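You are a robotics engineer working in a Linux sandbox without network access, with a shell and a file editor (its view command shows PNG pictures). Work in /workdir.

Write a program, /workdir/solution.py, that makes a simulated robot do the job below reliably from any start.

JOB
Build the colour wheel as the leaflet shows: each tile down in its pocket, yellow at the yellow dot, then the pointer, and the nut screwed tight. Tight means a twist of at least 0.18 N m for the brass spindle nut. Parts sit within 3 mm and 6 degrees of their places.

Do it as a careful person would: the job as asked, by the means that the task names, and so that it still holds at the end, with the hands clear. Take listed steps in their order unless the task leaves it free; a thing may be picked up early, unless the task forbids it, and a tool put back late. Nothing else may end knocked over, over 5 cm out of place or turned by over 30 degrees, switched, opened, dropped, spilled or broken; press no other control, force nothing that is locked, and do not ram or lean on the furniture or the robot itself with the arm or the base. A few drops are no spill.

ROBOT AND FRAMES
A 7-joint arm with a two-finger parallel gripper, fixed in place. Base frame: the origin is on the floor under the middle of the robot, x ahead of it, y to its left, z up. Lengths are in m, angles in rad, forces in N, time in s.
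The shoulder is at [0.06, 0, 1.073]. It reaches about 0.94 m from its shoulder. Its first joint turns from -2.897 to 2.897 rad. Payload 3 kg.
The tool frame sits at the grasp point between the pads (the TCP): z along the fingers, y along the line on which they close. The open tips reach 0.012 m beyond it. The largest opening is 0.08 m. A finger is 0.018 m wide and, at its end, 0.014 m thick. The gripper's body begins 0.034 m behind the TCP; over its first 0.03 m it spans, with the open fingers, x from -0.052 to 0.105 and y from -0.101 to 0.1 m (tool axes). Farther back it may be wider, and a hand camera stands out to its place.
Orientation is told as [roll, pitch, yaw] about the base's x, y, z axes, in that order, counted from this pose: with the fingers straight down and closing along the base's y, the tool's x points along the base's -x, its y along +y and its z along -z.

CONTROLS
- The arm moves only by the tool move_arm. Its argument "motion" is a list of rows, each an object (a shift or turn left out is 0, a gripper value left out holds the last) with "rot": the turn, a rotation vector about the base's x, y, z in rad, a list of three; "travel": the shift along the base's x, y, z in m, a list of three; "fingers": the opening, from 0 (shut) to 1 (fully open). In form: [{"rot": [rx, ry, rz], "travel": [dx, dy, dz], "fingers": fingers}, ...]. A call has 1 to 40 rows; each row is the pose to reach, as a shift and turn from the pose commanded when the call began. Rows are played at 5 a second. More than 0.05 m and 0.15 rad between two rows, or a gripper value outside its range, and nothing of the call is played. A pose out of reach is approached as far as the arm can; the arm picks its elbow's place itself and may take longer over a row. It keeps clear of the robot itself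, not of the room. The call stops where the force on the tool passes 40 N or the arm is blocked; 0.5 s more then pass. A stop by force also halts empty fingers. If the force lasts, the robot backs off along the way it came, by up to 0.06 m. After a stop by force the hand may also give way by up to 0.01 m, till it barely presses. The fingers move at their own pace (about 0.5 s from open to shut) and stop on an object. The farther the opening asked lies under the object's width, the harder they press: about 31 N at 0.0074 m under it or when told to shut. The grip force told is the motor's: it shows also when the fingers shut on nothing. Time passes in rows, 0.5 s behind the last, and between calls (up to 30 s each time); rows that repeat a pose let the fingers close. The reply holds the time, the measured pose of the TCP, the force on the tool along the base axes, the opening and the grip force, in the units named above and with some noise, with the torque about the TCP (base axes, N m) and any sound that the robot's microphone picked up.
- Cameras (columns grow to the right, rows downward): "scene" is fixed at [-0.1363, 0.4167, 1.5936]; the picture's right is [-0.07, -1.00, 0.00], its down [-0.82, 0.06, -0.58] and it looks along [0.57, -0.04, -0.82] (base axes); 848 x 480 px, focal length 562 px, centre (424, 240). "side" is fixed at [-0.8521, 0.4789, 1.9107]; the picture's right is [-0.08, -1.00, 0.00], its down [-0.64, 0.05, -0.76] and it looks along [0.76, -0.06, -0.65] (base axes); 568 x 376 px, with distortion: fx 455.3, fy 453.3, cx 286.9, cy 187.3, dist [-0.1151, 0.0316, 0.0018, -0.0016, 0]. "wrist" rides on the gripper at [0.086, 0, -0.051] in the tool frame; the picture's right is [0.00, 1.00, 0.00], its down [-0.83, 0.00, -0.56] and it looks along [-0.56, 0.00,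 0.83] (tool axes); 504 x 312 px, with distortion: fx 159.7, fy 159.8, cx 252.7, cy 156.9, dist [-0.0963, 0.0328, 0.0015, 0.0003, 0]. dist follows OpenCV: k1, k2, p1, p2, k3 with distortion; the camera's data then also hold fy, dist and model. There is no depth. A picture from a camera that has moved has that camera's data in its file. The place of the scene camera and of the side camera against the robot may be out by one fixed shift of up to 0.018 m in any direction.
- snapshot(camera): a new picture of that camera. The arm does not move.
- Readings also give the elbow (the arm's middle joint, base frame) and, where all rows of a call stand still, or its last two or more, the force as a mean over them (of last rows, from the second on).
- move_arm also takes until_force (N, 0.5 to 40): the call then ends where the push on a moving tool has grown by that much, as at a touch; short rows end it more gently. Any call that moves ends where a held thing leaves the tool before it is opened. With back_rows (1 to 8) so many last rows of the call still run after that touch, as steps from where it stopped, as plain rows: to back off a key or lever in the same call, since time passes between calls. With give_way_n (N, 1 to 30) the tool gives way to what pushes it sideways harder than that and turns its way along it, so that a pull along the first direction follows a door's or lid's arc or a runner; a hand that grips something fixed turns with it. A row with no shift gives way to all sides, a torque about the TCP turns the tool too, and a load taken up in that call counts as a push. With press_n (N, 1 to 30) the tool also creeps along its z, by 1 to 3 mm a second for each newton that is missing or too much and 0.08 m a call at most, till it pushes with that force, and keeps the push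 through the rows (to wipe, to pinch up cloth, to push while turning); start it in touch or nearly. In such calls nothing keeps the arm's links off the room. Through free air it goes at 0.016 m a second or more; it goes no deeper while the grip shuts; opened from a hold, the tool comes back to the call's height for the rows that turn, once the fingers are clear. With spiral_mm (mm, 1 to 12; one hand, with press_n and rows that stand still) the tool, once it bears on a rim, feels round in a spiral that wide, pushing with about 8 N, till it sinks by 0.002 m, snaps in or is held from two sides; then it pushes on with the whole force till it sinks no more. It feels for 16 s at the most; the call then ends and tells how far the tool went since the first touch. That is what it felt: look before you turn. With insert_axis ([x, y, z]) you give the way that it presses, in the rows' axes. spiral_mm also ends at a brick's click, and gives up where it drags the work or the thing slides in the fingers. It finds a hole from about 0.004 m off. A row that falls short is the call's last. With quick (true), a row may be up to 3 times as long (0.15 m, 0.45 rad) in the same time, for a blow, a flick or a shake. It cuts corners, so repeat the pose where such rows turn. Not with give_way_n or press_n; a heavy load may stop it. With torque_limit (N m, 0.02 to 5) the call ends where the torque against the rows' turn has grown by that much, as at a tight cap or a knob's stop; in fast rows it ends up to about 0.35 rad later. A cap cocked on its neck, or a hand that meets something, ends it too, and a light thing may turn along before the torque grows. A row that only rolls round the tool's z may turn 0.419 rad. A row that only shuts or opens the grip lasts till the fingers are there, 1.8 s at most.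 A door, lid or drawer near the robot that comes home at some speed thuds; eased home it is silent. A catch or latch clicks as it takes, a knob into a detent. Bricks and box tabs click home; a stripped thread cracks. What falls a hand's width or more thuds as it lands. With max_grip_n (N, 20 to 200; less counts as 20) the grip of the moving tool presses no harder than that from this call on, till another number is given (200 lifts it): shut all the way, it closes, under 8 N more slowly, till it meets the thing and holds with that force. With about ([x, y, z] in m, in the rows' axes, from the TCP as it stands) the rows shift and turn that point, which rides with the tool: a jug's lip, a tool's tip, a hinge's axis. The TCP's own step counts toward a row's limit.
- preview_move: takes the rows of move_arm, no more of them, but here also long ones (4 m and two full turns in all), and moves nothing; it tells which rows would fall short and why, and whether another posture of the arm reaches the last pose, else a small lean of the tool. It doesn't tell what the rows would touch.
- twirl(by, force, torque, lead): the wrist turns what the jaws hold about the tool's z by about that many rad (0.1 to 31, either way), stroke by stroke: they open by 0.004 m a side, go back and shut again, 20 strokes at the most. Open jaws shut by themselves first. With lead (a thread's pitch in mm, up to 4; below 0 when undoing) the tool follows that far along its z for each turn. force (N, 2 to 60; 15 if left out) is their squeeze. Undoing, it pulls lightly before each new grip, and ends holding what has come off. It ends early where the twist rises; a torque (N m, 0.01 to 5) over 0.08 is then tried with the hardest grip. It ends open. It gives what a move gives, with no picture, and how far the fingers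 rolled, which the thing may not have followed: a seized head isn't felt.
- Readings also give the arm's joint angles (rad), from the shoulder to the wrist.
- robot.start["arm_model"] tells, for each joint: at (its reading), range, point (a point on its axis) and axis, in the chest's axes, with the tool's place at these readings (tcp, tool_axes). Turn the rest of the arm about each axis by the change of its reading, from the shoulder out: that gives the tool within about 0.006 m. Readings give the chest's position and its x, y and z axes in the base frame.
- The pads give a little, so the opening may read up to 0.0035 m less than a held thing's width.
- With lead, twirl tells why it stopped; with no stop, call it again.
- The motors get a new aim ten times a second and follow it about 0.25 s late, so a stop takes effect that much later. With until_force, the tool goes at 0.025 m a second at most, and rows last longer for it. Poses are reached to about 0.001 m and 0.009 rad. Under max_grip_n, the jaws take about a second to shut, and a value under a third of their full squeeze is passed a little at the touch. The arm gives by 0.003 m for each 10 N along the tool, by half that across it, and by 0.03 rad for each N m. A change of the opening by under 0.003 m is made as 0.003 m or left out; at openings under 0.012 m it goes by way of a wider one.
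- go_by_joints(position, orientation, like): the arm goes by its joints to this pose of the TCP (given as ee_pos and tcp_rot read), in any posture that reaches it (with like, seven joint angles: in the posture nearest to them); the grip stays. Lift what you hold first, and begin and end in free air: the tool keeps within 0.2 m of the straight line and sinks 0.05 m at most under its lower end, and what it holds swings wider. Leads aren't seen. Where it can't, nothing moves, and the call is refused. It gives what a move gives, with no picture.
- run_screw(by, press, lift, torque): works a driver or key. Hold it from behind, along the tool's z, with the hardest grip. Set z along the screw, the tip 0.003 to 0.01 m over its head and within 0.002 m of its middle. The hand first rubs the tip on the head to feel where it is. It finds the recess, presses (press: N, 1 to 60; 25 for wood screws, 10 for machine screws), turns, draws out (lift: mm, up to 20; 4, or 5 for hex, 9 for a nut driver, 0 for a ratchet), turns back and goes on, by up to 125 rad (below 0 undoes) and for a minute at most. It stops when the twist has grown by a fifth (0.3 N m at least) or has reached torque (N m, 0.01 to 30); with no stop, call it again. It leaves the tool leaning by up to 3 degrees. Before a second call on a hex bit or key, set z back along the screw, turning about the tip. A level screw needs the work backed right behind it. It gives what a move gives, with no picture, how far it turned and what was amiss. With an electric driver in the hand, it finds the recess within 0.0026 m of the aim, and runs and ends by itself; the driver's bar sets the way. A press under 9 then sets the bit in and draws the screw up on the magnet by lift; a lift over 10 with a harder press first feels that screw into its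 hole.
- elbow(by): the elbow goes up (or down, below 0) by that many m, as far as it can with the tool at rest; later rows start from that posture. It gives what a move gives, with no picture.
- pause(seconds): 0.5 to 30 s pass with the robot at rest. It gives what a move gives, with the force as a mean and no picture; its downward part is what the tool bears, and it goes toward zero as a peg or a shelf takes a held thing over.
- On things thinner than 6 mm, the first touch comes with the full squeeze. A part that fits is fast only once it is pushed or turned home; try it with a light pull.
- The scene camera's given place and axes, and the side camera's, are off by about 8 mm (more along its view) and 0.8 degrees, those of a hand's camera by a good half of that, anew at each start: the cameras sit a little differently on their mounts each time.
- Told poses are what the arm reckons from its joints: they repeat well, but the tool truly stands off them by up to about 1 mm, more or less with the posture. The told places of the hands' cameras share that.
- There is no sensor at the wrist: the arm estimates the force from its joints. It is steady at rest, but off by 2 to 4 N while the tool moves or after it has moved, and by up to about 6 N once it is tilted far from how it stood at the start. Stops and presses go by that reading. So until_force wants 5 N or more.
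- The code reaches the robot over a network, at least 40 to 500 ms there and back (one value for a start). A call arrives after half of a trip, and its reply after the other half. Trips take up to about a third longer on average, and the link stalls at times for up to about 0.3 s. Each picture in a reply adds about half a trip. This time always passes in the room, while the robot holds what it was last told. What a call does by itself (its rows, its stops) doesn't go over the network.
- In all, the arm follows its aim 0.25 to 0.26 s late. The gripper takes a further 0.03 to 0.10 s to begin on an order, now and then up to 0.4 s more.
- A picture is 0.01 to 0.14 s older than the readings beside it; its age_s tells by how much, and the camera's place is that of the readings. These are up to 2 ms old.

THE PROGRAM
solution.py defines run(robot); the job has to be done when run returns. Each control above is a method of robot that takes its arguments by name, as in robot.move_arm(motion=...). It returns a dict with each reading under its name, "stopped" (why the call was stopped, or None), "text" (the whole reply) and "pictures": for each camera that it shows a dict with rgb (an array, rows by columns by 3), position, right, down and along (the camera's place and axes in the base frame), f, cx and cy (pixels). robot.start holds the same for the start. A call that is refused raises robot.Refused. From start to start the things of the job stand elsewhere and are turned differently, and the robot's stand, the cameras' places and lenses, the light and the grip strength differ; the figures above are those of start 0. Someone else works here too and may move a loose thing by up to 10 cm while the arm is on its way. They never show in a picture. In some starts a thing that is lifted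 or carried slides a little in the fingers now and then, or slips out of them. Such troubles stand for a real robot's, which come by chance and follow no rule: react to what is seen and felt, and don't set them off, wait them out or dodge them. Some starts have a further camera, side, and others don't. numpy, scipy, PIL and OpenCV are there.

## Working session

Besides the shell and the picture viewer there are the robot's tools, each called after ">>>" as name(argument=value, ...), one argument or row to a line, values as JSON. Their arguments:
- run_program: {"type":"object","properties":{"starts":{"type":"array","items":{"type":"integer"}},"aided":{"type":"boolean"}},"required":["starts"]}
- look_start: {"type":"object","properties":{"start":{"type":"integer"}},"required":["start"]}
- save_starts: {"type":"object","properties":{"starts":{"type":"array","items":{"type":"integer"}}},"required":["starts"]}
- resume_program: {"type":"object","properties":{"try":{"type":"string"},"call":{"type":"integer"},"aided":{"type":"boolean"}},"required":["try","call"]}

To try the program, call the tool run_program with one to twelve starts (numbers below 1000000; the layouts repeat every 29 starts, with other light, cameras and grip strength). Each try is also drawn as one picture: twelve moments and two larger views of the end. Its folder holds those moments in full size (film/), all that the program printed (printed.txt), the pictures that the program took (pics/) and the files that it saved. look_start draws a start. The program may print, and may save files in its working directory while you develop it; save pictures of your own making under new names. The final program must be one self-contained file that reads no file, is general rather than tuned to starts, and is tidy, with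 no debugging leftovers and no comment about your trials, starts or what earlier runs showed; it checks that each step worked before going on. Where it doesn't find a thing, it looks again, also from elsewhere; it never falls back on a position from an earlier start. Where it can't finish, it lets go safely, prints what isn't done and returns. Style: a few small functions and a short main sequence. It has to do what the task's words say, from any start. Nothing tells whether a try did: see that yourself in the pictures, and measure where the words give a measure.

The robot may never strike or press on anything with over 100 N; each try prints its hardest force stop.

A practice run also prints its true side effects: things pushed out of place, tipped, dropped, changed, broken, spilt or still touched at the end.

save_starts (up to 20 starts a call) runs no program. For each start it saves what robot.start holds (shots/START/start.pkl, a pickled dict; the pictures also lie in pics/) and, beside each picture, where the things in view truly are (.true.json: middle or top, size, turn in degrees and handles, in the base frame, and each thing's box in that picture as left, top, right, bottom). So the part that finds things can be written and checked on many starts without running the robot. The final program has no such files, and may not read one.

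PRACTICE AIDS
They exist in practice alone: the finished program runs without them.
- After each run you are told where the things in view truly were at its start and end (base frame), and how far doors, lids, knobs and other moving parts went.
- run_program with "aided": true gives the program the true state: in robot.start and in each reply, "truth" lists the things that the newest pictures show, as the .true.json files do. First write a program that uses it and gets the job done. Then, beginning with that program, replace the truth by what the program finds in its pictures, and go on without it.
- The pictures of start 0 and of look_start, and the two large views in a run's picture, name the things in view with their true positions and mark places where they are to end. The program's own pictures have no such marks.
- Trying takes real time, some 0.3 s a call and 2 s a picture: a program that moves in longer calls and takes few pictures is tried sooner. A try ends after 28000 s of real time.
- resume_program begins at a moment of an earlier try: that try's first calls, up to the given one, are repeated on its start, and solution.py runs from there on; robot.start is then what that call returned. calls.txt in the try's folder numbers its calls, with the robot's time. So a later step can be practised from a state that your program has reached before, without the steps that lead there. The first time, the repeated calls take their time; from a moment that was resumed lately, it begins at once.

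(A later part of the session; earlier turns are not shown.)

```bash
cd /workdir; ls runs/003_start0 runs/003_start0/pics | head -60; head -30 runs/003_start0/printed.txt; cat runs/003_start0/calls.txt | head -5; python3 -c "
import pickle,cv2,numpy as np
L=pickle.load(open('runs/003_start0/log.pkl','rb'))
print(L[0].keys(),L[0]['text'], {k:v for k,v in L[0]['pictures']['wrist'].items() if k!='rgb'})
ims=[cv2.resize(r['pictures']['wrist']['rgb'][:,:,::-1],None,fx=1.7,fy=1.7,interpolation=cv2.INTER_CUBIC) for r in L]
ims+=[ims[0]*0]*3
for k in range(3):
    a=ims[k*6:k*6+6]
    cv2.imwrite(f'v/w{k}.png',np.vstack([np.hstack(a[j*2:j*2+2]) for j in range(3)]))
"
```

```text
runs/003_start0:
calls.txt
film
film.png
log.pkl
pics
printed.txt
solution.py

runs/003_start0/pics:
000_scene.json
000_scene.png
000_side.json
000_side.png
000_wrist.json
000_wrist.png
002_wrist.json
002_wrist.png
005_wrist.json
005_wrist.png
007_wrist.json
007_wrist.png
009_wrist.json
009_wrist.png
012_wrist.json
012_wrist.png
014_wrist.json
014_wrist.png
017_wrist.json
017_wrist.png
019_wrist.json
019_wrist.png
021_wrist.json
021_wrist.png
023_wrist.json
023_wrist.png
026_wrist.json
026_wrist.png
028_wrist.json
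028_wrist.png
030_wrist.json
030_wrist.png
034_wrist.json
034_wrist.png
036_wrist.json
036_wrist.png
038_wrist.json
038_wrist.png
042_wrist.json
042_wrist.png
0.7531514167785645 [] [ 0.0009 -0.0004  0.0005] time: 3.0
ee_pos: [0.452, 0.3045, 1.0005]
tcp_rot: [-0.002, -0.002, 0.747]
force: [-0.9, 0.1, -0.6]
torque: [0.02, -0.11, 0.07]
width: 0.0799
finger_force: 0.0
joint angles: [0.354, -0.066, 0.305, 2.34, 0.024, 0.864, -0.105]
elbow: [0.105, 0.043, 1.394]
joints allow a turn about the tool's z of: [2.094, -3.491]
chest position: [-0.0, -0.0001, 1.0731]
chest axes: [[1.0, 0.0, -0.0001], [0.0, 1.0, 0.0], [0.0001, 0.0, 1.0]]
{'stopped': None, 'taken': ''}
0.5274224281311035 [] [-0.0012  0.0003 -0.0006] time: 5.1
ee_pos: [0.4572, 0.312, 0.9294]
tcp_rot: [0.003, 0.303, 0.756]
force: [-0.6, -0.1, 0.4]
torque: [0.07, -0.08, 0.04]
width: 0.0799
finger_force: 0.0
joint angles: [0.374, 0.234, 0.309, 2.121, -0.098, 1.103, -0.012]
elbow: [0.19, 0.078, 1.3621]
joints allow a turn about the tool's z of: [2.094, -4.189]
chest position: [-0.0, -0.0001, 1.0731]
chest axes: [[1.0, 0.0, 0.0], [0.0, 1.0, 0.0], [0.0, 0.0, 1.0]]
{'stopped': None, 'taken': ''}
0.2825284004211426 [] [-0.0003 -0.0004  0.0001] time: 6.5
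ee_pos: [0.4654, 0.3182, 0.8601]
tcp_rot: [0.0, 0.004, 0.745]
force: [0.5, -0.5, 0.9]
1 3.0 s move_arm
2 3.1 s snapshot
3 5.1 s move_arm
4 5.2 s snapshot
5 6.5 s move_arm
dict_keys(['stopped', 'text', 'taken', 'pictures']) taken {'position': array([0.389 , 0.2456, 1.0507]), 'right': array([-0.6791,  0.734 , -0.0025]), 'down': array([0.6055, 0.5621, 0.5633]), 'along': array([ 0.4149,  0.3811, -0.8262]), 'f': 159.7, 'cx': 252.7, 'cy': 156.9, 'fy': 159.8, 'dist': array([-0.0963,  0.0328,  0.0015,  0.0003,  0.    ]), 'model': 'radial', 'age_s': 0.042}
```

View /workdir/v/w0.png

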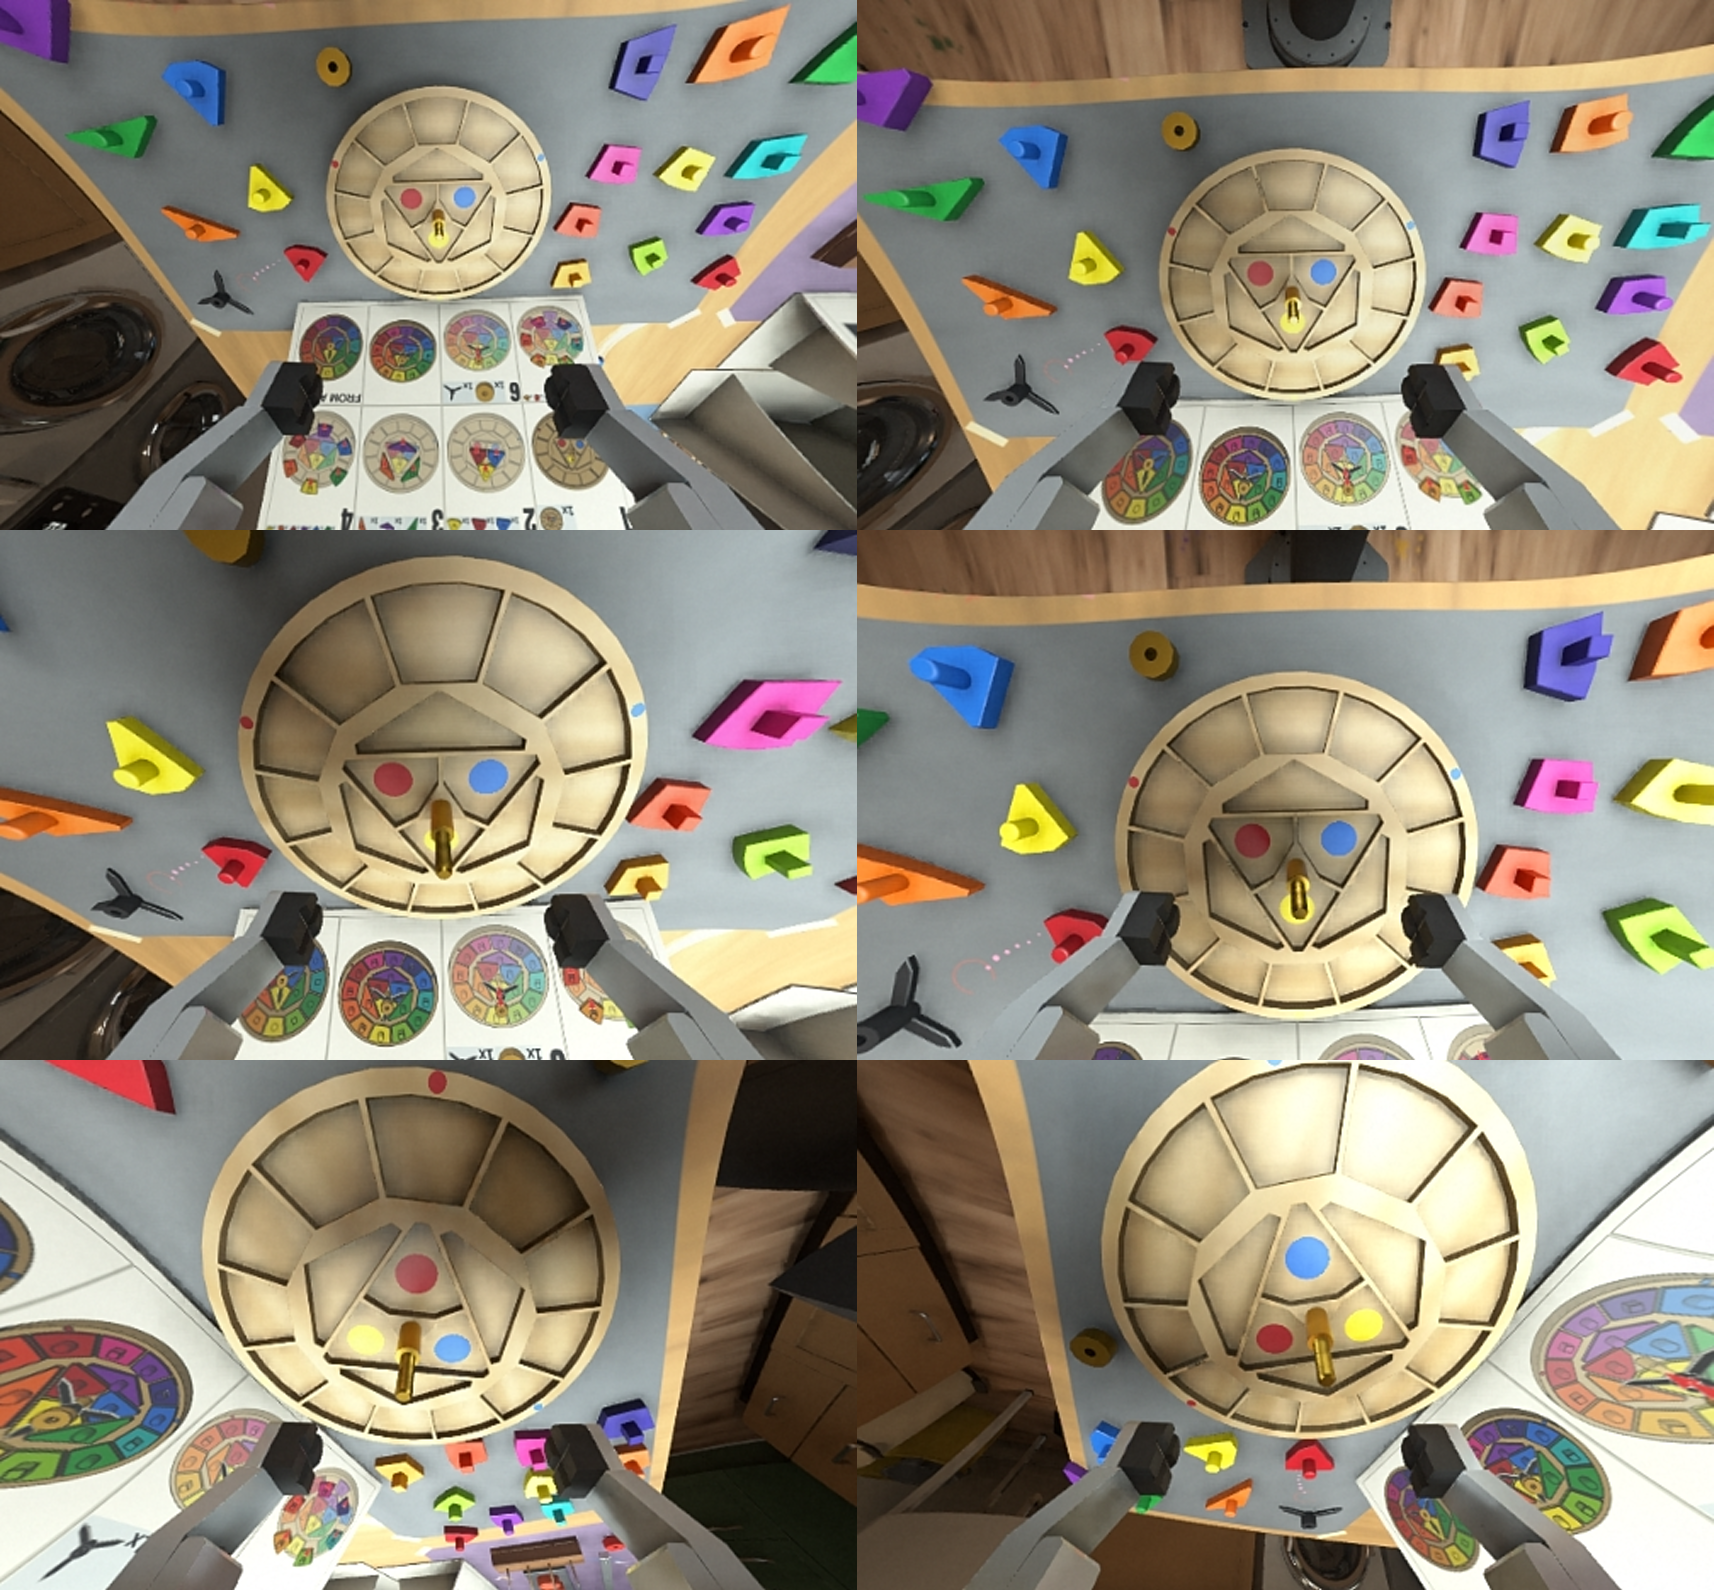

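View /workdir/v/w1.png

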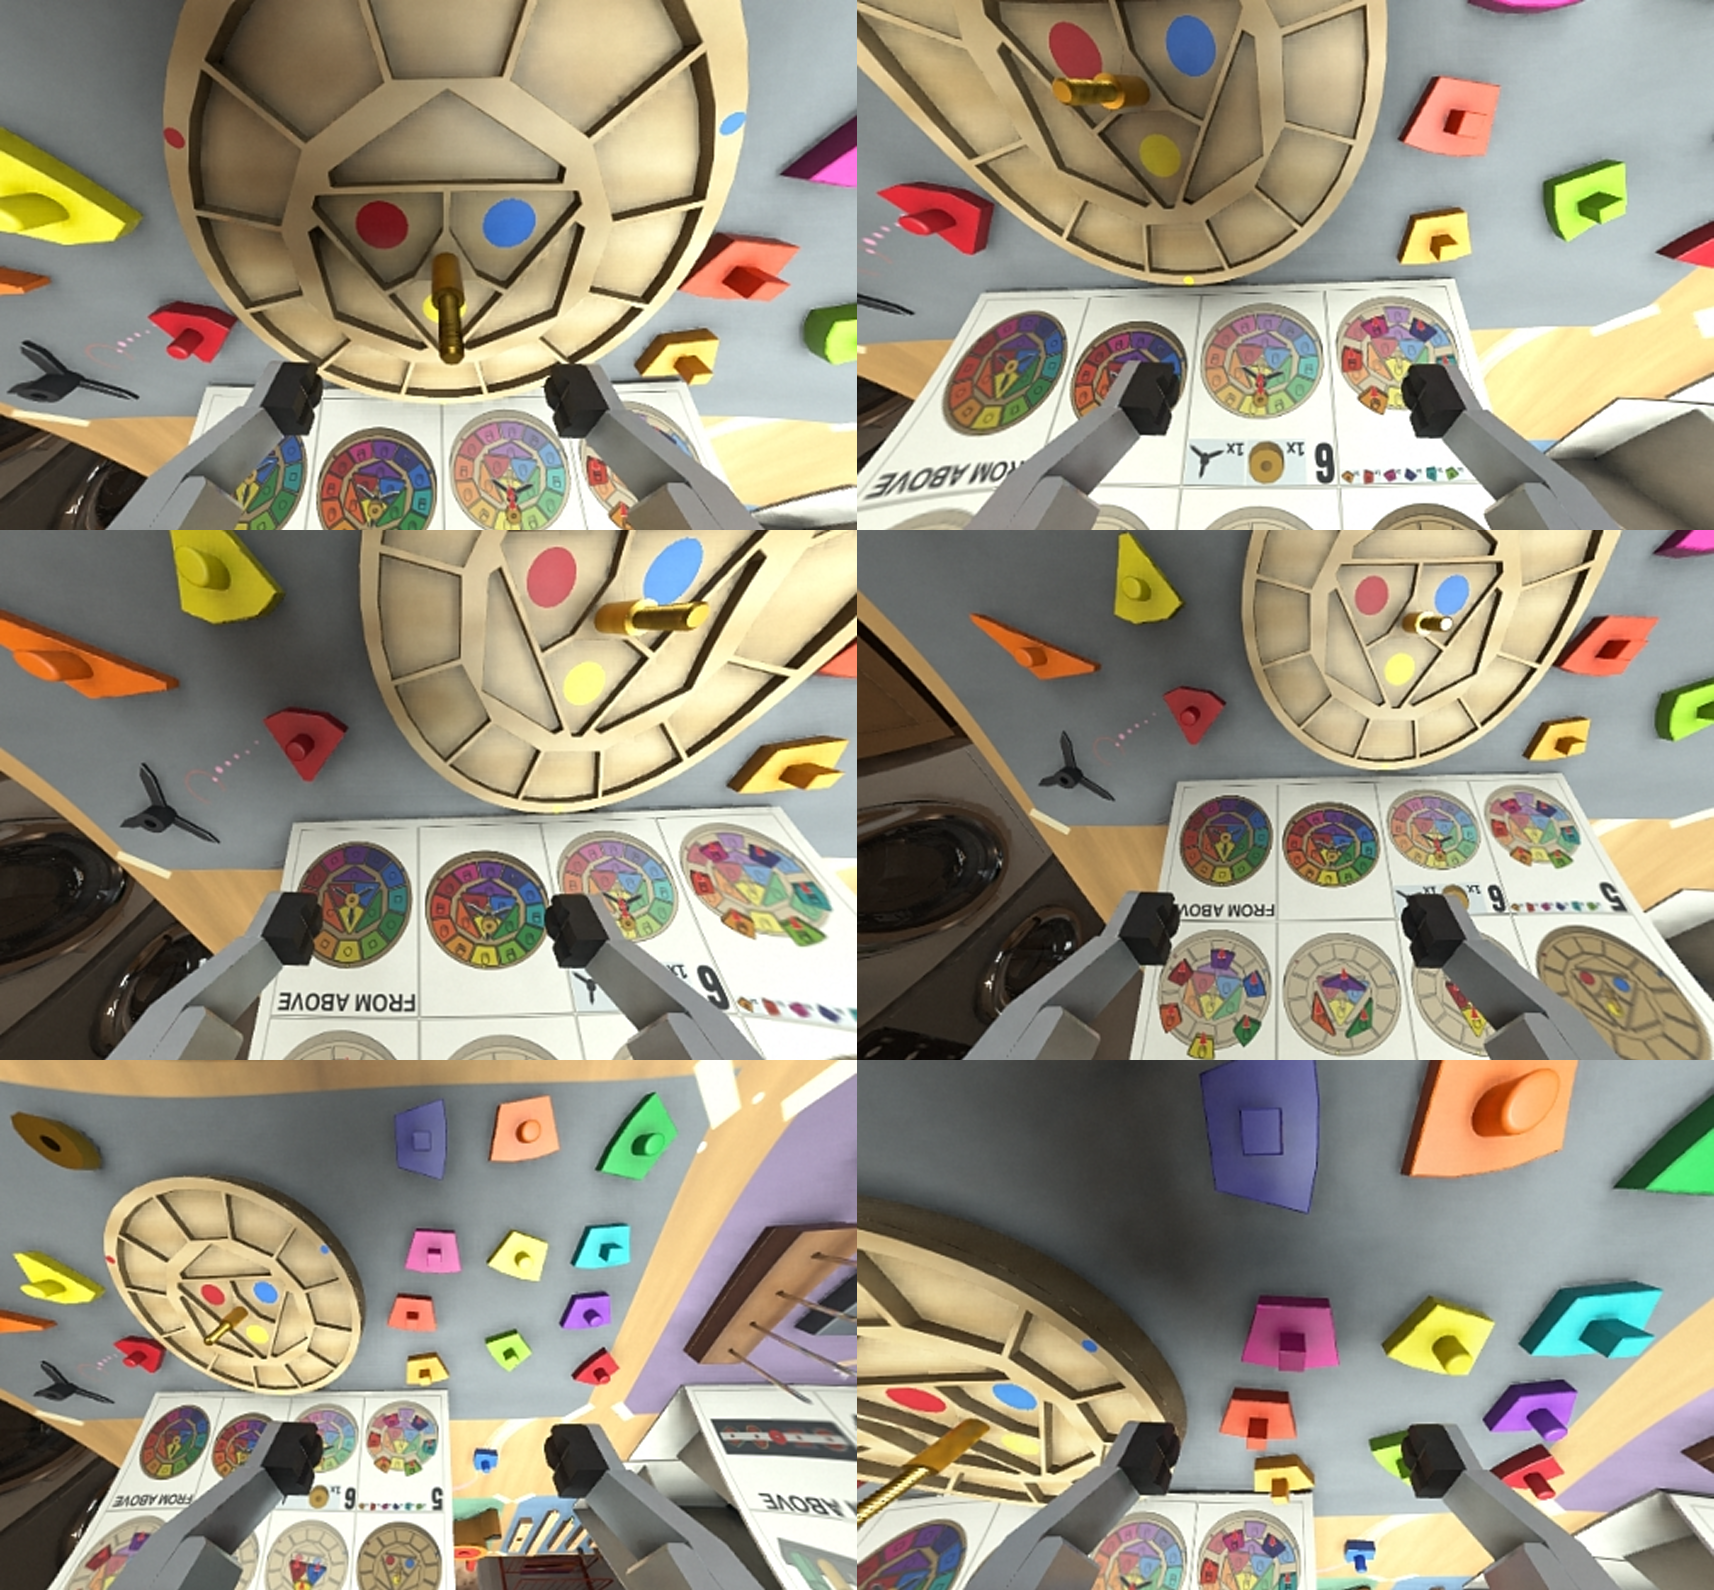

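View /workdir/v/w2.png

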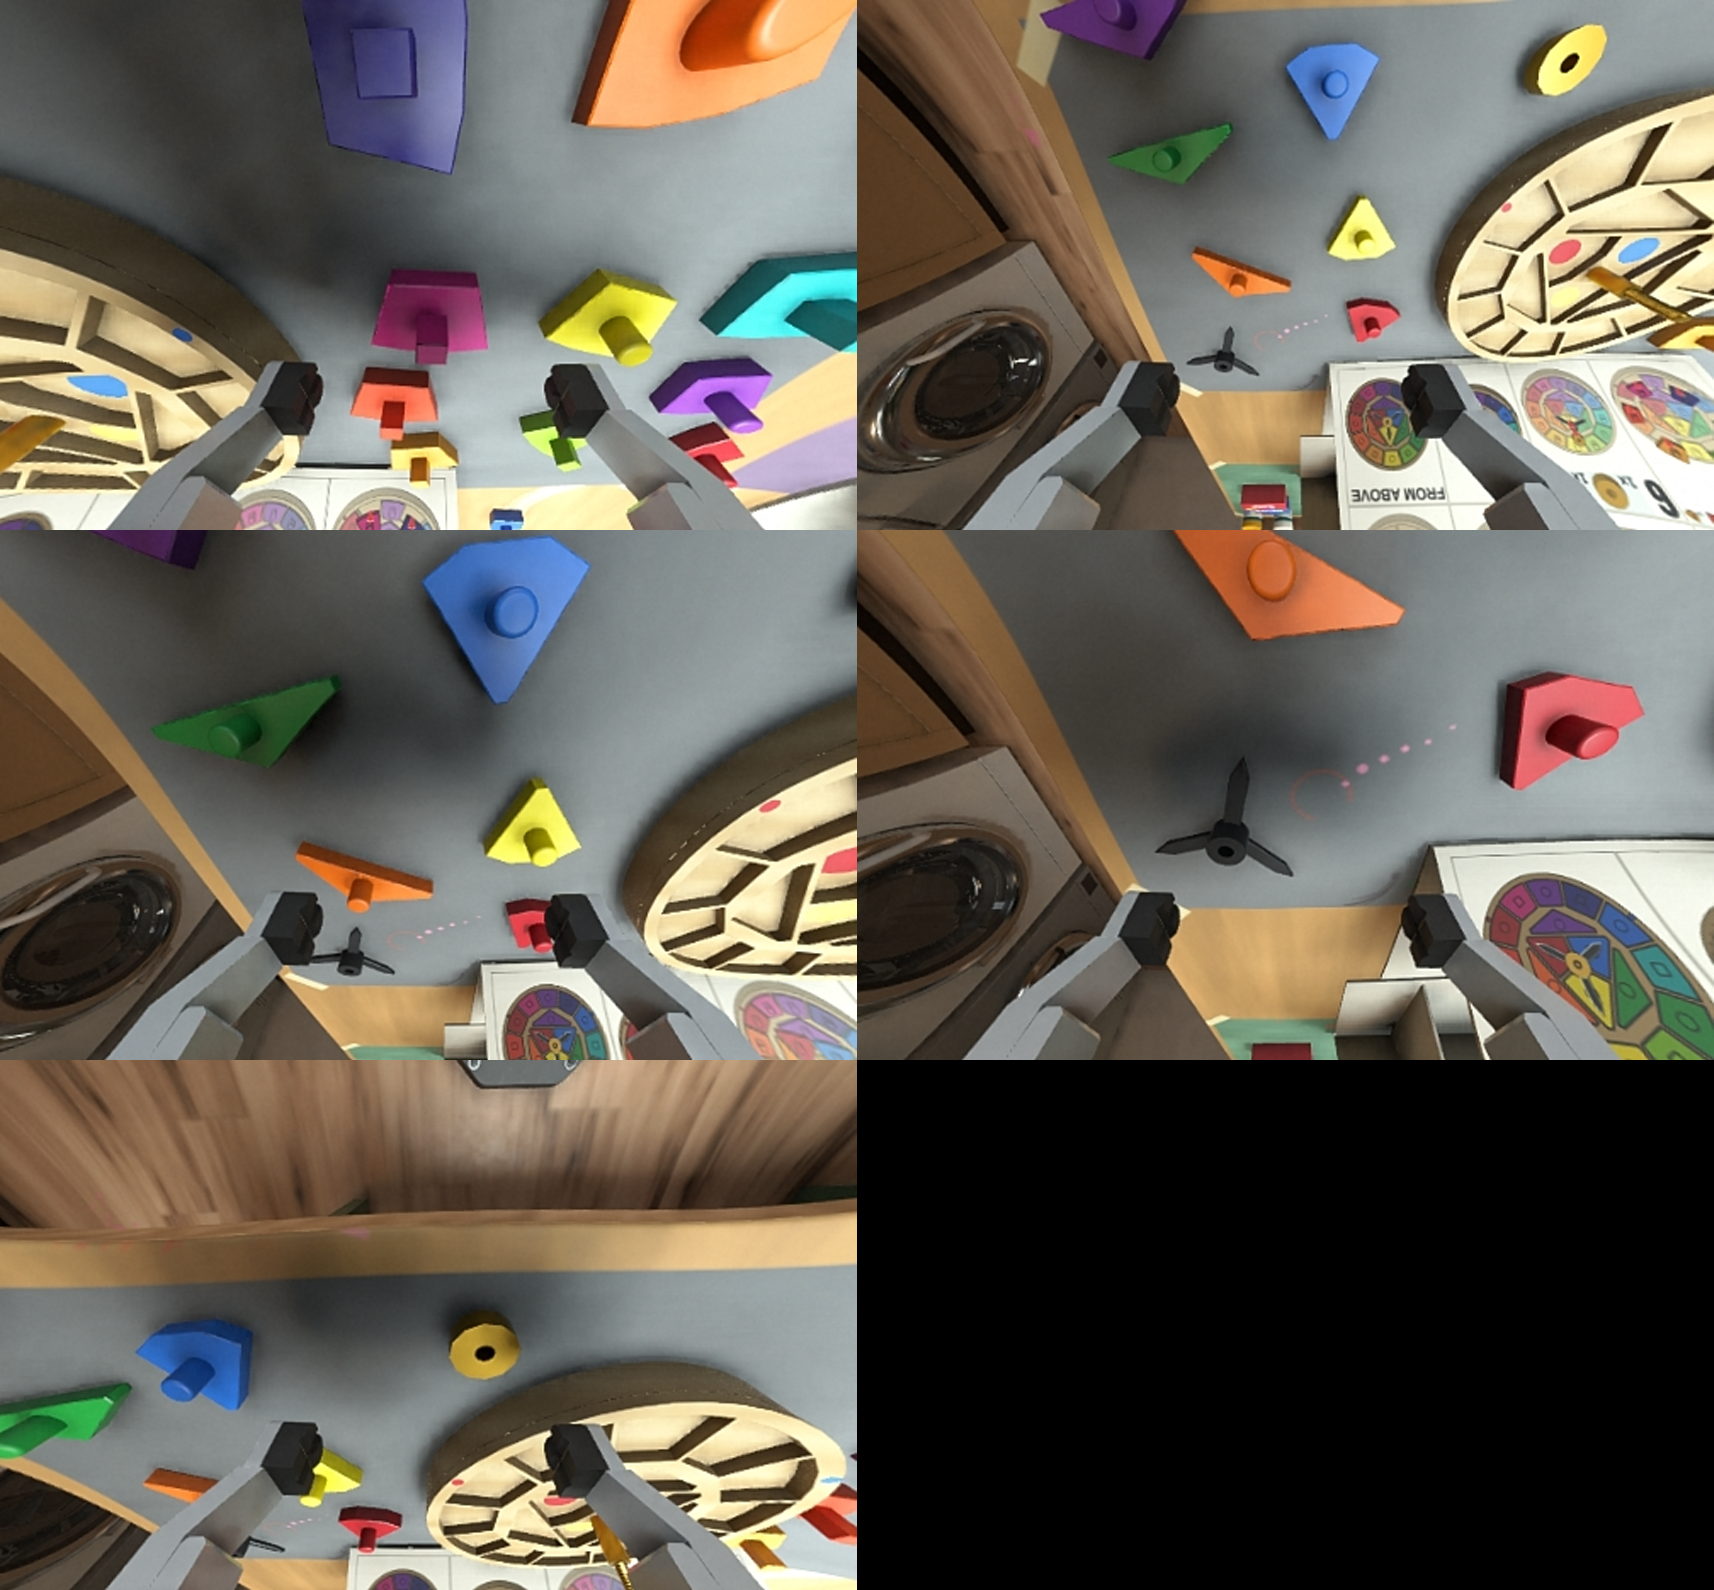

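```bash
cd /workdir; cat > t1.py <<'EOF'
import pickle,numpy as np,cv2
from scipy.spatial.transform import Rotation as Rot
R0=np.diag([-1.,1,-1])
for i in range(0,29,2):
    s=pickle.load(open(f'shots/{i}/start.pkl','rb'))
    R=Rot.from_euler('xyz',s['tcp_rot']).as_matrix()@R0; p=s['pictures']['wrist']
    print(i,np.round(R.T@(p['position']-s['ee_pos']),4),np.round(R.T@p['along'],4),np.round(R.T@p['right'],4),p['f'],p['fy'],p['cx'],p['cy'],p['dist'], s['pictures']['scene'].get('dist'), np.round(s['joint angles'],2))
EOF
python3 t1.py
cat > geo.py <<'EOF'
import pickle,numpy as np,cv2
from scipy.spatial.transform import Rotation as Rot
from scipy.optimize import least_squares
def cam(p,d=np.zeros(6)):
    R=np.c_[p['right'],p['down'],p['along']]; R=Rot.from_matrix(R).as_matrix()
    return R@Rot.from_rotvec(d[3:6]).as_matrix(), p['position']+R@d[:3]
def proj(p,X,d=np.zeros(6)):
    R,t=cam(p,d); Q=(X-t)@R; x=Q[...,0]/Q[...,2]; y=Q[...,1]/Q[...,2]
    k=p.get('dist',np.zeros(5)); r2=x*x+y*y; g=1+k[0]*r2+k[1]*r2*r2
    xd=x*g+2*k[2]*x*y+k[3]*(r2+2*x*x); yd=y*g+k[2]*(r2+2*y*y)+2*k[3]*x*y
    return np.stack([p['f']*xd+p['cx'],p.get('fy',p['f'])*yd+p['cy']],-1)
def rect(p,c,a,z,half,res,d=np.zeros(6)):
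    g=np.arange(-half,half,res); U,V=np.meshgrid(g,-g)
    X=np.stack([c[0]+U*np.cos(a)-V*np.sin(a),c[1]+U*np.sin(a)+V*np.cos(a),U*0+z],-1)
    uv=proj(p,X,d).astype(np.float32)
    return cv2.remap(p['rgb'],uv[...,0],uv[...,1],cv2.INTER_CUBIC)
EOF
cat > t2.py <<'EOF'
from geo import *
L=[r['pictures']['wrist'] for r in pickle.load(open('runs/003_start0/log.pkl','rb'))]
# rough dot pixels (in 1.7x sheet): red, blue, yellow big; red, blue small
obs={0:{'R':(411,198),'B':(463,197),'r':(334,163),'b':(541,157)},
1:{'R':(403,272),'B':(466,271),'r':(315,231),'b':(553,225)},
2:{'R':(392,248),'B':(489,246),'r':(246,192),'b':(638,179)},
3:{'R':(395,310),'B':(481,308),'r':(276,252),'b':(598,244)},
4:{'R':(416,213),'B':(454,289),'Y':(365,279),'r':(437,23)},
5:{'R':(415,279),'B':(449,197),'Y':(506,265)},
6:{'R':(381,224),'B':(510,223),'r':(173,137),'b':(732,123)},
7:{'B':(333,45),'Y':(303,156),'y':(331,280)},
8:{'R':(551,47),'Y':(584,153)},
9:{'R':(514,65),'Y':(542,139)},
10:{'R':(212,234),'B':(265,232),'Y':(257,274),'b':(325,189)},
13:{'R':(707,251),'B':(782,249)}}
O=[]
for i,o in obs.items():
    lab=cv2.cvtColor(L[i]['rgb'],cv2.COLOR_RGB2LAB).astype(float)
    for k,(u,v) in o.items():
        u=int(round((u+.5)/1.7-.5));v=int(round((v+.5)/1.7-.5))
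        D=np.linalg.norm((lab-lab[v,u])[...,1:],axis=2)
        m=(D<17).astype(np.uint8); n,l=cv2.connectedComponents(m); ys,xs=np.nonzero(l==l[v,u])
        O.append((i,k,xs.mean(),ys.mean(),len(xs)))
names='RBYrby'
def res(x):
    return np.concatenate([proj(L[i],x[6:].reshape(-1,3)[names.index(k)],x[:6])-[u,v] for i,k,u,v,n in O]+[x[:6]/0.05])
x0=np.r_[np.zeros(6),np.tile([0.48,0.34,0.76],6)]
s=least_squares(res,x0,loss='soft_l1',f_scale=.5); print(np.round(s.x[:6],4)); P=s.x[6:].reshape(-1,3);print(P.round(4))
for o,r in zip(O,s.fun[:-6].reshape(-1,2)): print(o[0],o[1],o[4],r.round(2),end='; ')
c=P[:3].mean(0); print(c,np.linalg.norm((P-c)[:,:2],axis=1),np.degrees(np.arctan2(*(P-c)[:,1::-1].T)))
np.save('cal0.npy',s.x)
EOF
python3 t2.py
```

```text
0 [ 0.0857 -0.0002 -0.0508] [-0.562  -0.0012  0.8271] [-1.1e-03  1.0e+00  6.0e-04] 159.7 159.8 252.7 156.9 [-0.0963  0.0328  0.0015  0.0003  0.    ] None [-0.01 -0.36 -0.01  2.68 -0.    0.82 -0.01]
2 [ 0.0865  0.     -0.0506] [-5.621e-01  1.000e-04  8.272e-01] [9.e-04 1.e+00 4.e-04] 159.7 159.8 252.7 156.9 [-0.0963  0.0328  0.0015  0.0003  0.    ] None [ 1.26 -0.52  0.02  2.72  0.01  0.94  1.27]
4 [ 0.0866  0.0002 -0.0509] [-0.5632 -0.0013  0.8263] [-6.0e-04  1.0e+00  1.4e-03] 159.7 159.8 252.7 156.9 [-0.0963  0.0328  0.0015  0.0003  0.    ] None [ 0.8  -0.26  0.01  2.48  0.    0.92  0.81]
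6 [ 0.086  -0.0001 -0.0506] [-5.618e-01 -1.000e-04  8.273e-01] [-0.0016  1.     -0.0011] 159.7 159.8 252.7 156.9 [-0.0963  0.0328  0.0015  0.0003  0.    ] None [ 1.27 -0.36  0.2   2.5   0.09  1.    1.42]
8 [ 0.0858  0.0001 -0.0506] [-0.5629 -0.0012  0.8266] [-1.e-03  1.e+00  8.e-04] 159.7 159.8 252.7 156.9 [-0.0963  0.0328  0.0015  0.0003  0.    ] None [ 0.44 -0.62 -0.06  2.64 -0.04  1.12  0.4 ]
10 [ 0.0864  0.0001 -0.0505] [-5.611e-01  4.000e-04  8.277e-01] [ 6.e-04  1.e+00 -1.e-04] 159.7 159.8 252.7 156.9 [-0.0963  0.0328  0.0015  0.0003  0.    ] None [ 1.39 -0.08  0.05  2.13  0.    1.09  1.44]
12 [ 0.0866 -0.0002 -0.0504] [-0.5625  0.      0.8268] [-9.e-04  1.e+00 -6.e-04] 159.7 159.8 252.7 156.9 [-0.0963  0.0328  0.0015  0.0003  0.    ] None [ 0.7  -0.05  0.    2.29  0.    0.9   0.7 ]
14 [ 0.0867  0.0005 -0.0507] [-5.640e-01 -3.000e-04  8.258e-01] [-6.e-04  1.e+00 -1.e-04] 159.7 159.8 252.7 156.9 [-0.0963  0.0328  0.0015  0.0003  0.    ] None [ 1.33 -0.39  0.13  2.66  0.06  0.87  1.42]
16 [ 0.0859 -0.0004 -0.0505] [-0.5635  0.0009  0.8261] [ 0.      1.     -0.0011] 159.7 159.8 252.7 156.9 [-0.0963  0.0328  0.0015  0.0003  0.    ] None [ 0.56 -0.38  0.01  2.61  0.    0.91  0.57]
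18 [ 0.0859  0.0001 -0.0506] [-5.629e-01  6.000e-04  8.265e-01] [-6.0e-04  1.0e+00 -1.2e-03] 159.7 159.8 252.7 156.9 [-0.0963  0.0328  0.0015  0.0003  0.    ] None [ 0.99 -0.35  0.02  2.64  0.01  0.85  1.01]
20 [ 0.0863 -0.0002 -0.0506] [-0.5624 -0.0014  0.8269] [-1.3e-03  1.0e+00  7.0e-04] 159.7 159.8 252.7 156.9 [-0.0963  0.0328  0.0015  0.0003  0.    ] None [ 0.53 -0.44  0.    2.54  0.    1.04  0.53]
22 [ 0.0863  0.0006 -0.0506] [-0.5623 -0.0012  0.827 ] [-1.4e-03  1.0e+00  6.0e-04] 159.7 159.8 252.7 156.9 [-0.0963  0.0328  0.0015  0.0003  0.    ] None [ 0.56 -0.33  0.03  2.46  0.01  1.01  0.58]
24 [ 0.0865 -0.0002 -0.0505] [-0.5611 -0.      0.8277] [3.e-04 1.e+00 2.e-04] 159.7 159.8 252.7 156.9 [-0.0963  0.0328  0.0015  0.0003  0.    ] None [ 1.25 -0.28  0.02  2.6   0.01  0.82  1.27]
26 [ 0.0866  0.0003 -0.0507] [-5.618e-01 -8.000e-04  8.272e-01] [-9.e-04  1.e+00  3.e-04] 159.7 159.8 252.7 156.9 [-0.0963  0.0328  0.0015  0.0003  0.    ] None [ 0.88 -0.04  0.01  2.21  0.    0.97  0.89]
28 [ 0.0859  0.0001 -0.0503] [-0.5623  0.0019  0.8268] [ 5.e-04  1.e+00 -2.e-03] 159.7 159.8 252.7 156.9 [-0.0963  0.0328  0.0015  0.0003  0.    ] None [ 0.67 -0.3   0.    2.48  0.    0.96  0.67]
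[-0.0013 -0.0004  0.0082  0.0002 -0.0019 -0.0073]
[[0.4828 0.3007 0.7632]
 [0.4425 0.341  0.7633]
 [0.4977 0.3558 0.7632]
 [0.5044 0.2205 0.7708]
 [0.3618 0.3632 0.7702]
 [0.543  0.4124 0.7868]]
0 R 111 [ 0.09 -0.03]; 0 B 104 [ 0.15 -0.03]; 0 r 15 [0.55 0.06]; 0 b 13 [ 0.2  -0.02]; 1 R 169 [-0.01 -0.38]; 1 B 145 [ 0.26 -0.27]; 1 r 15 [ 0.23 -0.01]; 1 b 18 [-0.06 -0.03]; 2 R 352 [-0.01  0.03]; 2 B 312 [-0.08  0.14]; 2 r 40 [-0.14  0.02]; 2 b 33 [0.01 0.23]; 3 R 347 [ 0.13 -0.12]; 3 B 284 [ 0.08 -0.06]; 3 r 25 [0.34 0.16]; 3 b 23 [-0.05  0.18]; 4 R 457 [-0.05 -0.16]; 4 B 240 [0.16 0.3 ]; 4 Y 348 [-0.09  0.04]; 4 r 109 [-0.3  -0.05]; 5 R 271 [-0.08  0.14]; 5 B 439 [0.02 0.23]; 5 Y 287 [-0.05 -0.08]; 6 R 665 [-0.02  0.09]; 6 B 610 [ 0.03 -0.1 ]; 6 r 92 [-0.15 -0.28]; 6 b 108 [-0.04 -0.28]; 7 B 749 [-0.05  0.09]; 7 Y 468 [0.02 0.04]; 7 y 14 [ 0. -0.]; 8 R 770 [0.05 0.27]; 8 Y 493 [-0.02  0.01]; 9 R 334 [0.21 0.08]; 9 Y 248 [ 0.04 -0.05]; 10 R 93 [-0.18 -0.07]; 10 B 101 [-0.04 -0.05]; 10 Y 99 [-0.11 -0.03]; 10 b 8 [0.03 0.12]; 13 R 155 [ 0.04 -0.16]; 13 B 182 [-0.24 -0.05]; [0.47431554 0.33249161 0.76323849] [0.03289319 0.03297357 0.03299702 0.1159552  0.1166152  0.10536601] [-75.10588378 165.02185497  44.83719369 -74.95230828 164.75549662
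  49.33387925]
```

```bash
cd /workdir; cat > t3.py <<'EOF'
from geo import *
L=[r['pictures']['wrist'] for r in pickle.load(open('runs/003_start0/log.pkl','rb'))]
d=np.load('cal0.npy')[:6]; c=[0.47432,0.33249]; a=np.radians(44.9)
ims=[rect(L[i],c,a,0.7703,0.125,0.0002,d).astype(float) for i in (2,3,4,5,6,8,7)]
im=np.median(ims[:5],0).astype(np.uint8)[...,::-1].copy()
for k in range(-12,13):
    x=625+k*50
    for j in range(-12,13): cv2.circle(im,(x,625+j*50),1,(255,0,0),-1)
    cv2.putText(im,str(k*10),(x-10,12),0,.4,(0,0,255)); cv2.putText(im,str(-k*10),(0,x+4),0,.4,(0,0,255))
cv2.imwrite('v/a.png',im)
EOF
python3 t3.py
```

```text
(no output)
```

View /workdir/v/a.png

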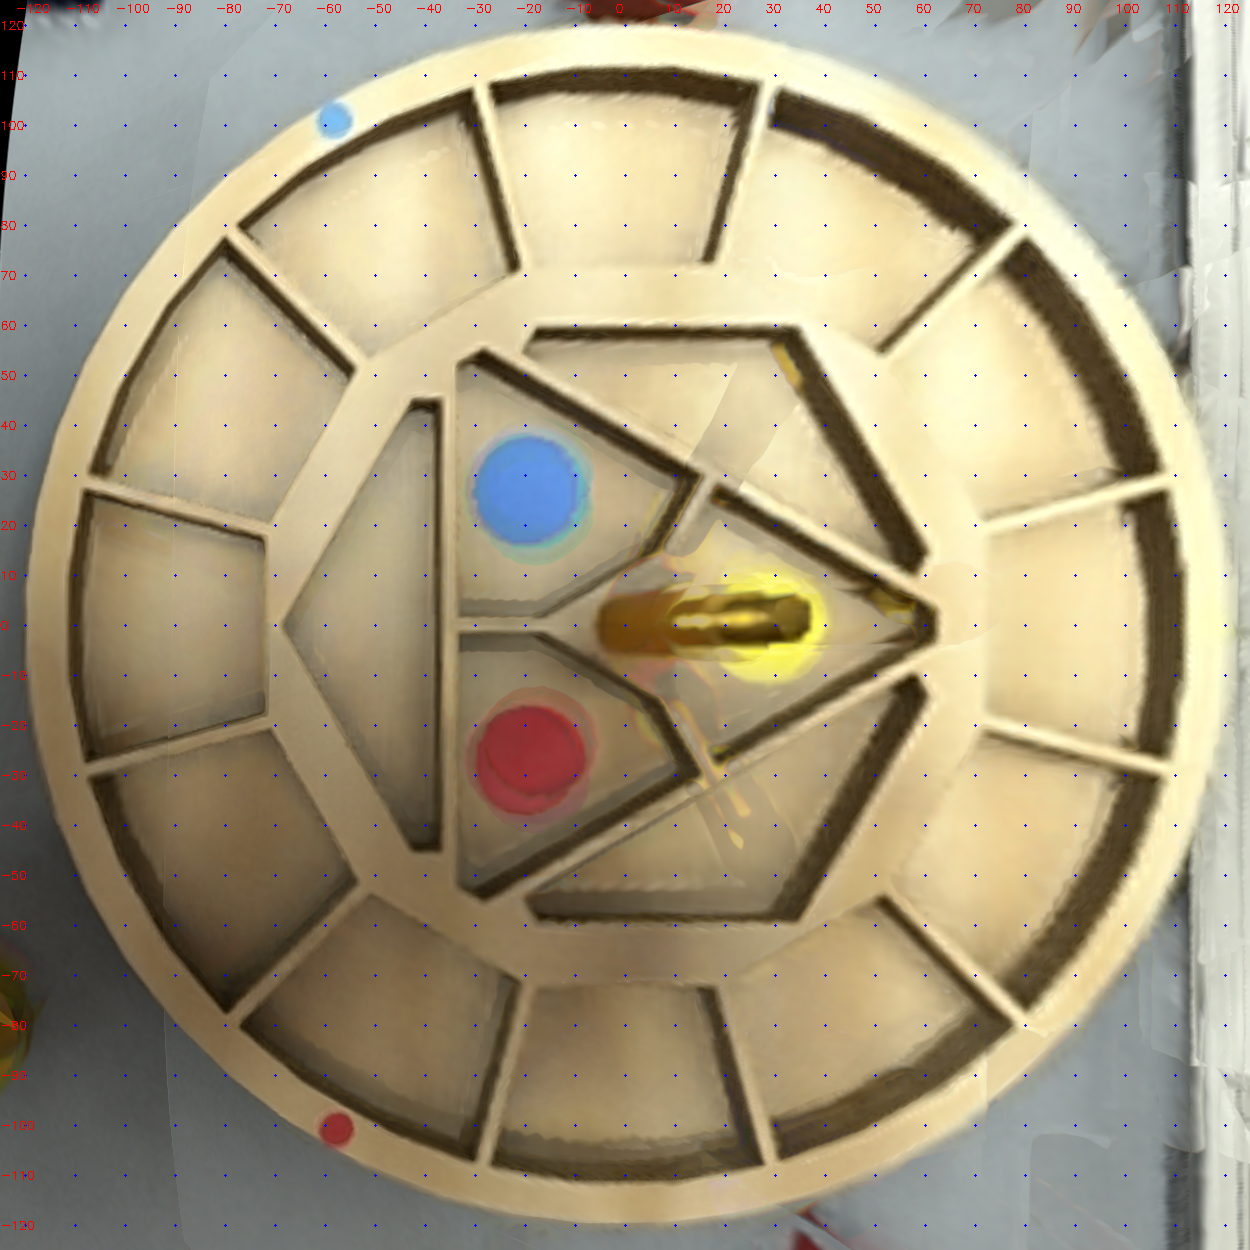

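```bash
cd /workdir; cat > t4.py <<'EOF'
from geo import *
import json
S=[];cal=[]
for i in range(29):
    s=pickle.load(open(f'shots/{i}/start.pkl','rb')); p=s['pictures']['scene']
    T=json.load(open(f'shots/{i}/pics/000_scene.true.json'))['things']
    def box(t,d):
        c=np.array(t['centre']); return proj(p,c-[0,0,0.003],d)
    def res(d): return np.r_[np.concatenate([box(t,d)-[(t['box'][0]+t['box'][2])/2-.5,(t['box'][1]+t['box'][3])/2-.5] for t in T]),d/0.015]
    d=least_squares(res,np.zeros(6),loss='soft_l1').x; cal.append(d); S.append((s,T))
def kab(A,B):
    a,b=A.mean(0),B.mean(0); H=(A-a).T@(B-b); th=np.arctan2(H[0,1]-H[1,0],H[0,0]+H[1,1]); R=np.array([[np.cos(th),-np.sin(th)],[np.sin(th),np.cos(th)]]); return th,b-R@a
# rough frame from tiles
ref=np.array([t['centre'][:2] for t in S[0][1]]); a0=np.radians(45); c0=np.array([0.4743,0.3325])
Rz=lambda t:np.array([[np.cos(t),-np.sin(t)],[np.sin(t),np.cos(t)]])
F=[];ims=[]
for i,(s,T) in enumerate(S):
    th,t=kab(ref,np.array([t['centre'][:2] for t in T])); c=Rz(th)@c0+t; a=a0+th
    F.append([*c,a]); ims.append(rect(s['pictures']['scene'],c,a,0.74,0.8,0.002,cal[i]))
def feat(im):
    h=cv2.cvtColor(im,cv2.COLOR_RGB2LAB).astype(np.float32)
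    return h[...,2]
mask=np.zeros((800,800),np.uint8); mask[40:660,310:470]=1
for it in range(3):
    med=np.median(np.array(ims),0).astype(np.uint8)
    for i,(s,T) in enumerate(S):
        W=np.eye(2,3,dtype=np.float32)
        for sg in (8,3,1):
            _,W=cv2.findTransformECC(cv2.GaussianBlur(feat(med),(0,0),sg)[40:660,310:470].copy(),cv2.GaussianBlur(feat(ims[i]),(0,0),sg)[40:660,310:470].copy(),W,cv2.MOTION_EUCLIDEAN)
        px=np.array([[90,360.],[190,360]]); q=px@W[:,:2].T+W[:,2]+[310,40]
        w=np.c_[q[:,0]*.002-.8,.8-q[:,1]*.002]@Rz(F[i][2]).T+F[i][:2]
        F[i]=[*w[0],np.arctan2(*(w[1]-w[0])[::-1])]
        ims[i]=rect(s['pictures']['scene'],F[i][:2],F[i][2],0.74,0.8,0.002,cal[i])
med=np.median(np.array(ims),0).astype(np.uint8)
big=cv2.resize(med[...,::-1],None,fx=2,fy=2)
for i,(s,T) in enumerate(S):
    for t in T:
        q=(np.array(t['centre'][:2])-F[i][:2])@Rz(F[i][2]); cv2.circle(big,(int(q[0]*1000+800),int(800-q[1]*1000)),3,(0,0,0),-1)
    q=(np.array([.06,0])-F[i][:2])@Rz(F[i][2]); cv2.circle(big,(int(q[0]*1000+800),int(800-q[1]*1000)),5,(0,0,255),-1)
for k in range(-8,8):
    cv2.line(big,(800+k*100,0),(800+k*100,1600),(255,255,255),1);cv2.line(big,(0,800+k*100),(1600,800+k*100),(255,255,255),1)
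cv2.imwrite('v/a.png',big[0:1400,200:1400]); print(np.round(F,3)); pickle.dump((F,cal),open('frames.pkl','wb'))
print([round(max(np.hypot(t['centre'][0]-.06,t['centre'][1]) for t in T),2) for s,T in S])
print([round(min(np.hypot(t['centre'][0]-.06,t['centre'][1]) for t in T),2) for s,T in S])
EOF
python3 t4.py
```

```text
Traceback (most recent call last):
  File "/workdir/t4.py", line 10, in <module>
    d=least_squares(res,np.zeros(6),loss='soft_l1').x; cal.append(d); S.append((s,T))
      ~~~~~~~~~~~~~^^^^^^^^^^^^^^^^^^^^^^^^^^^^^^^^
  File "/workdir/t4.py", line 9, in res
    def res(d): return np.r_[np.concatenate([box(t,d)-[(t['box'][0]+t['box'][2])/2-.5,(t['box'][1]+t['box'][3])/2-.5] for t in T]),d/0.015]
                                                        ~^^^^^^^
KeyError: 'box'
```

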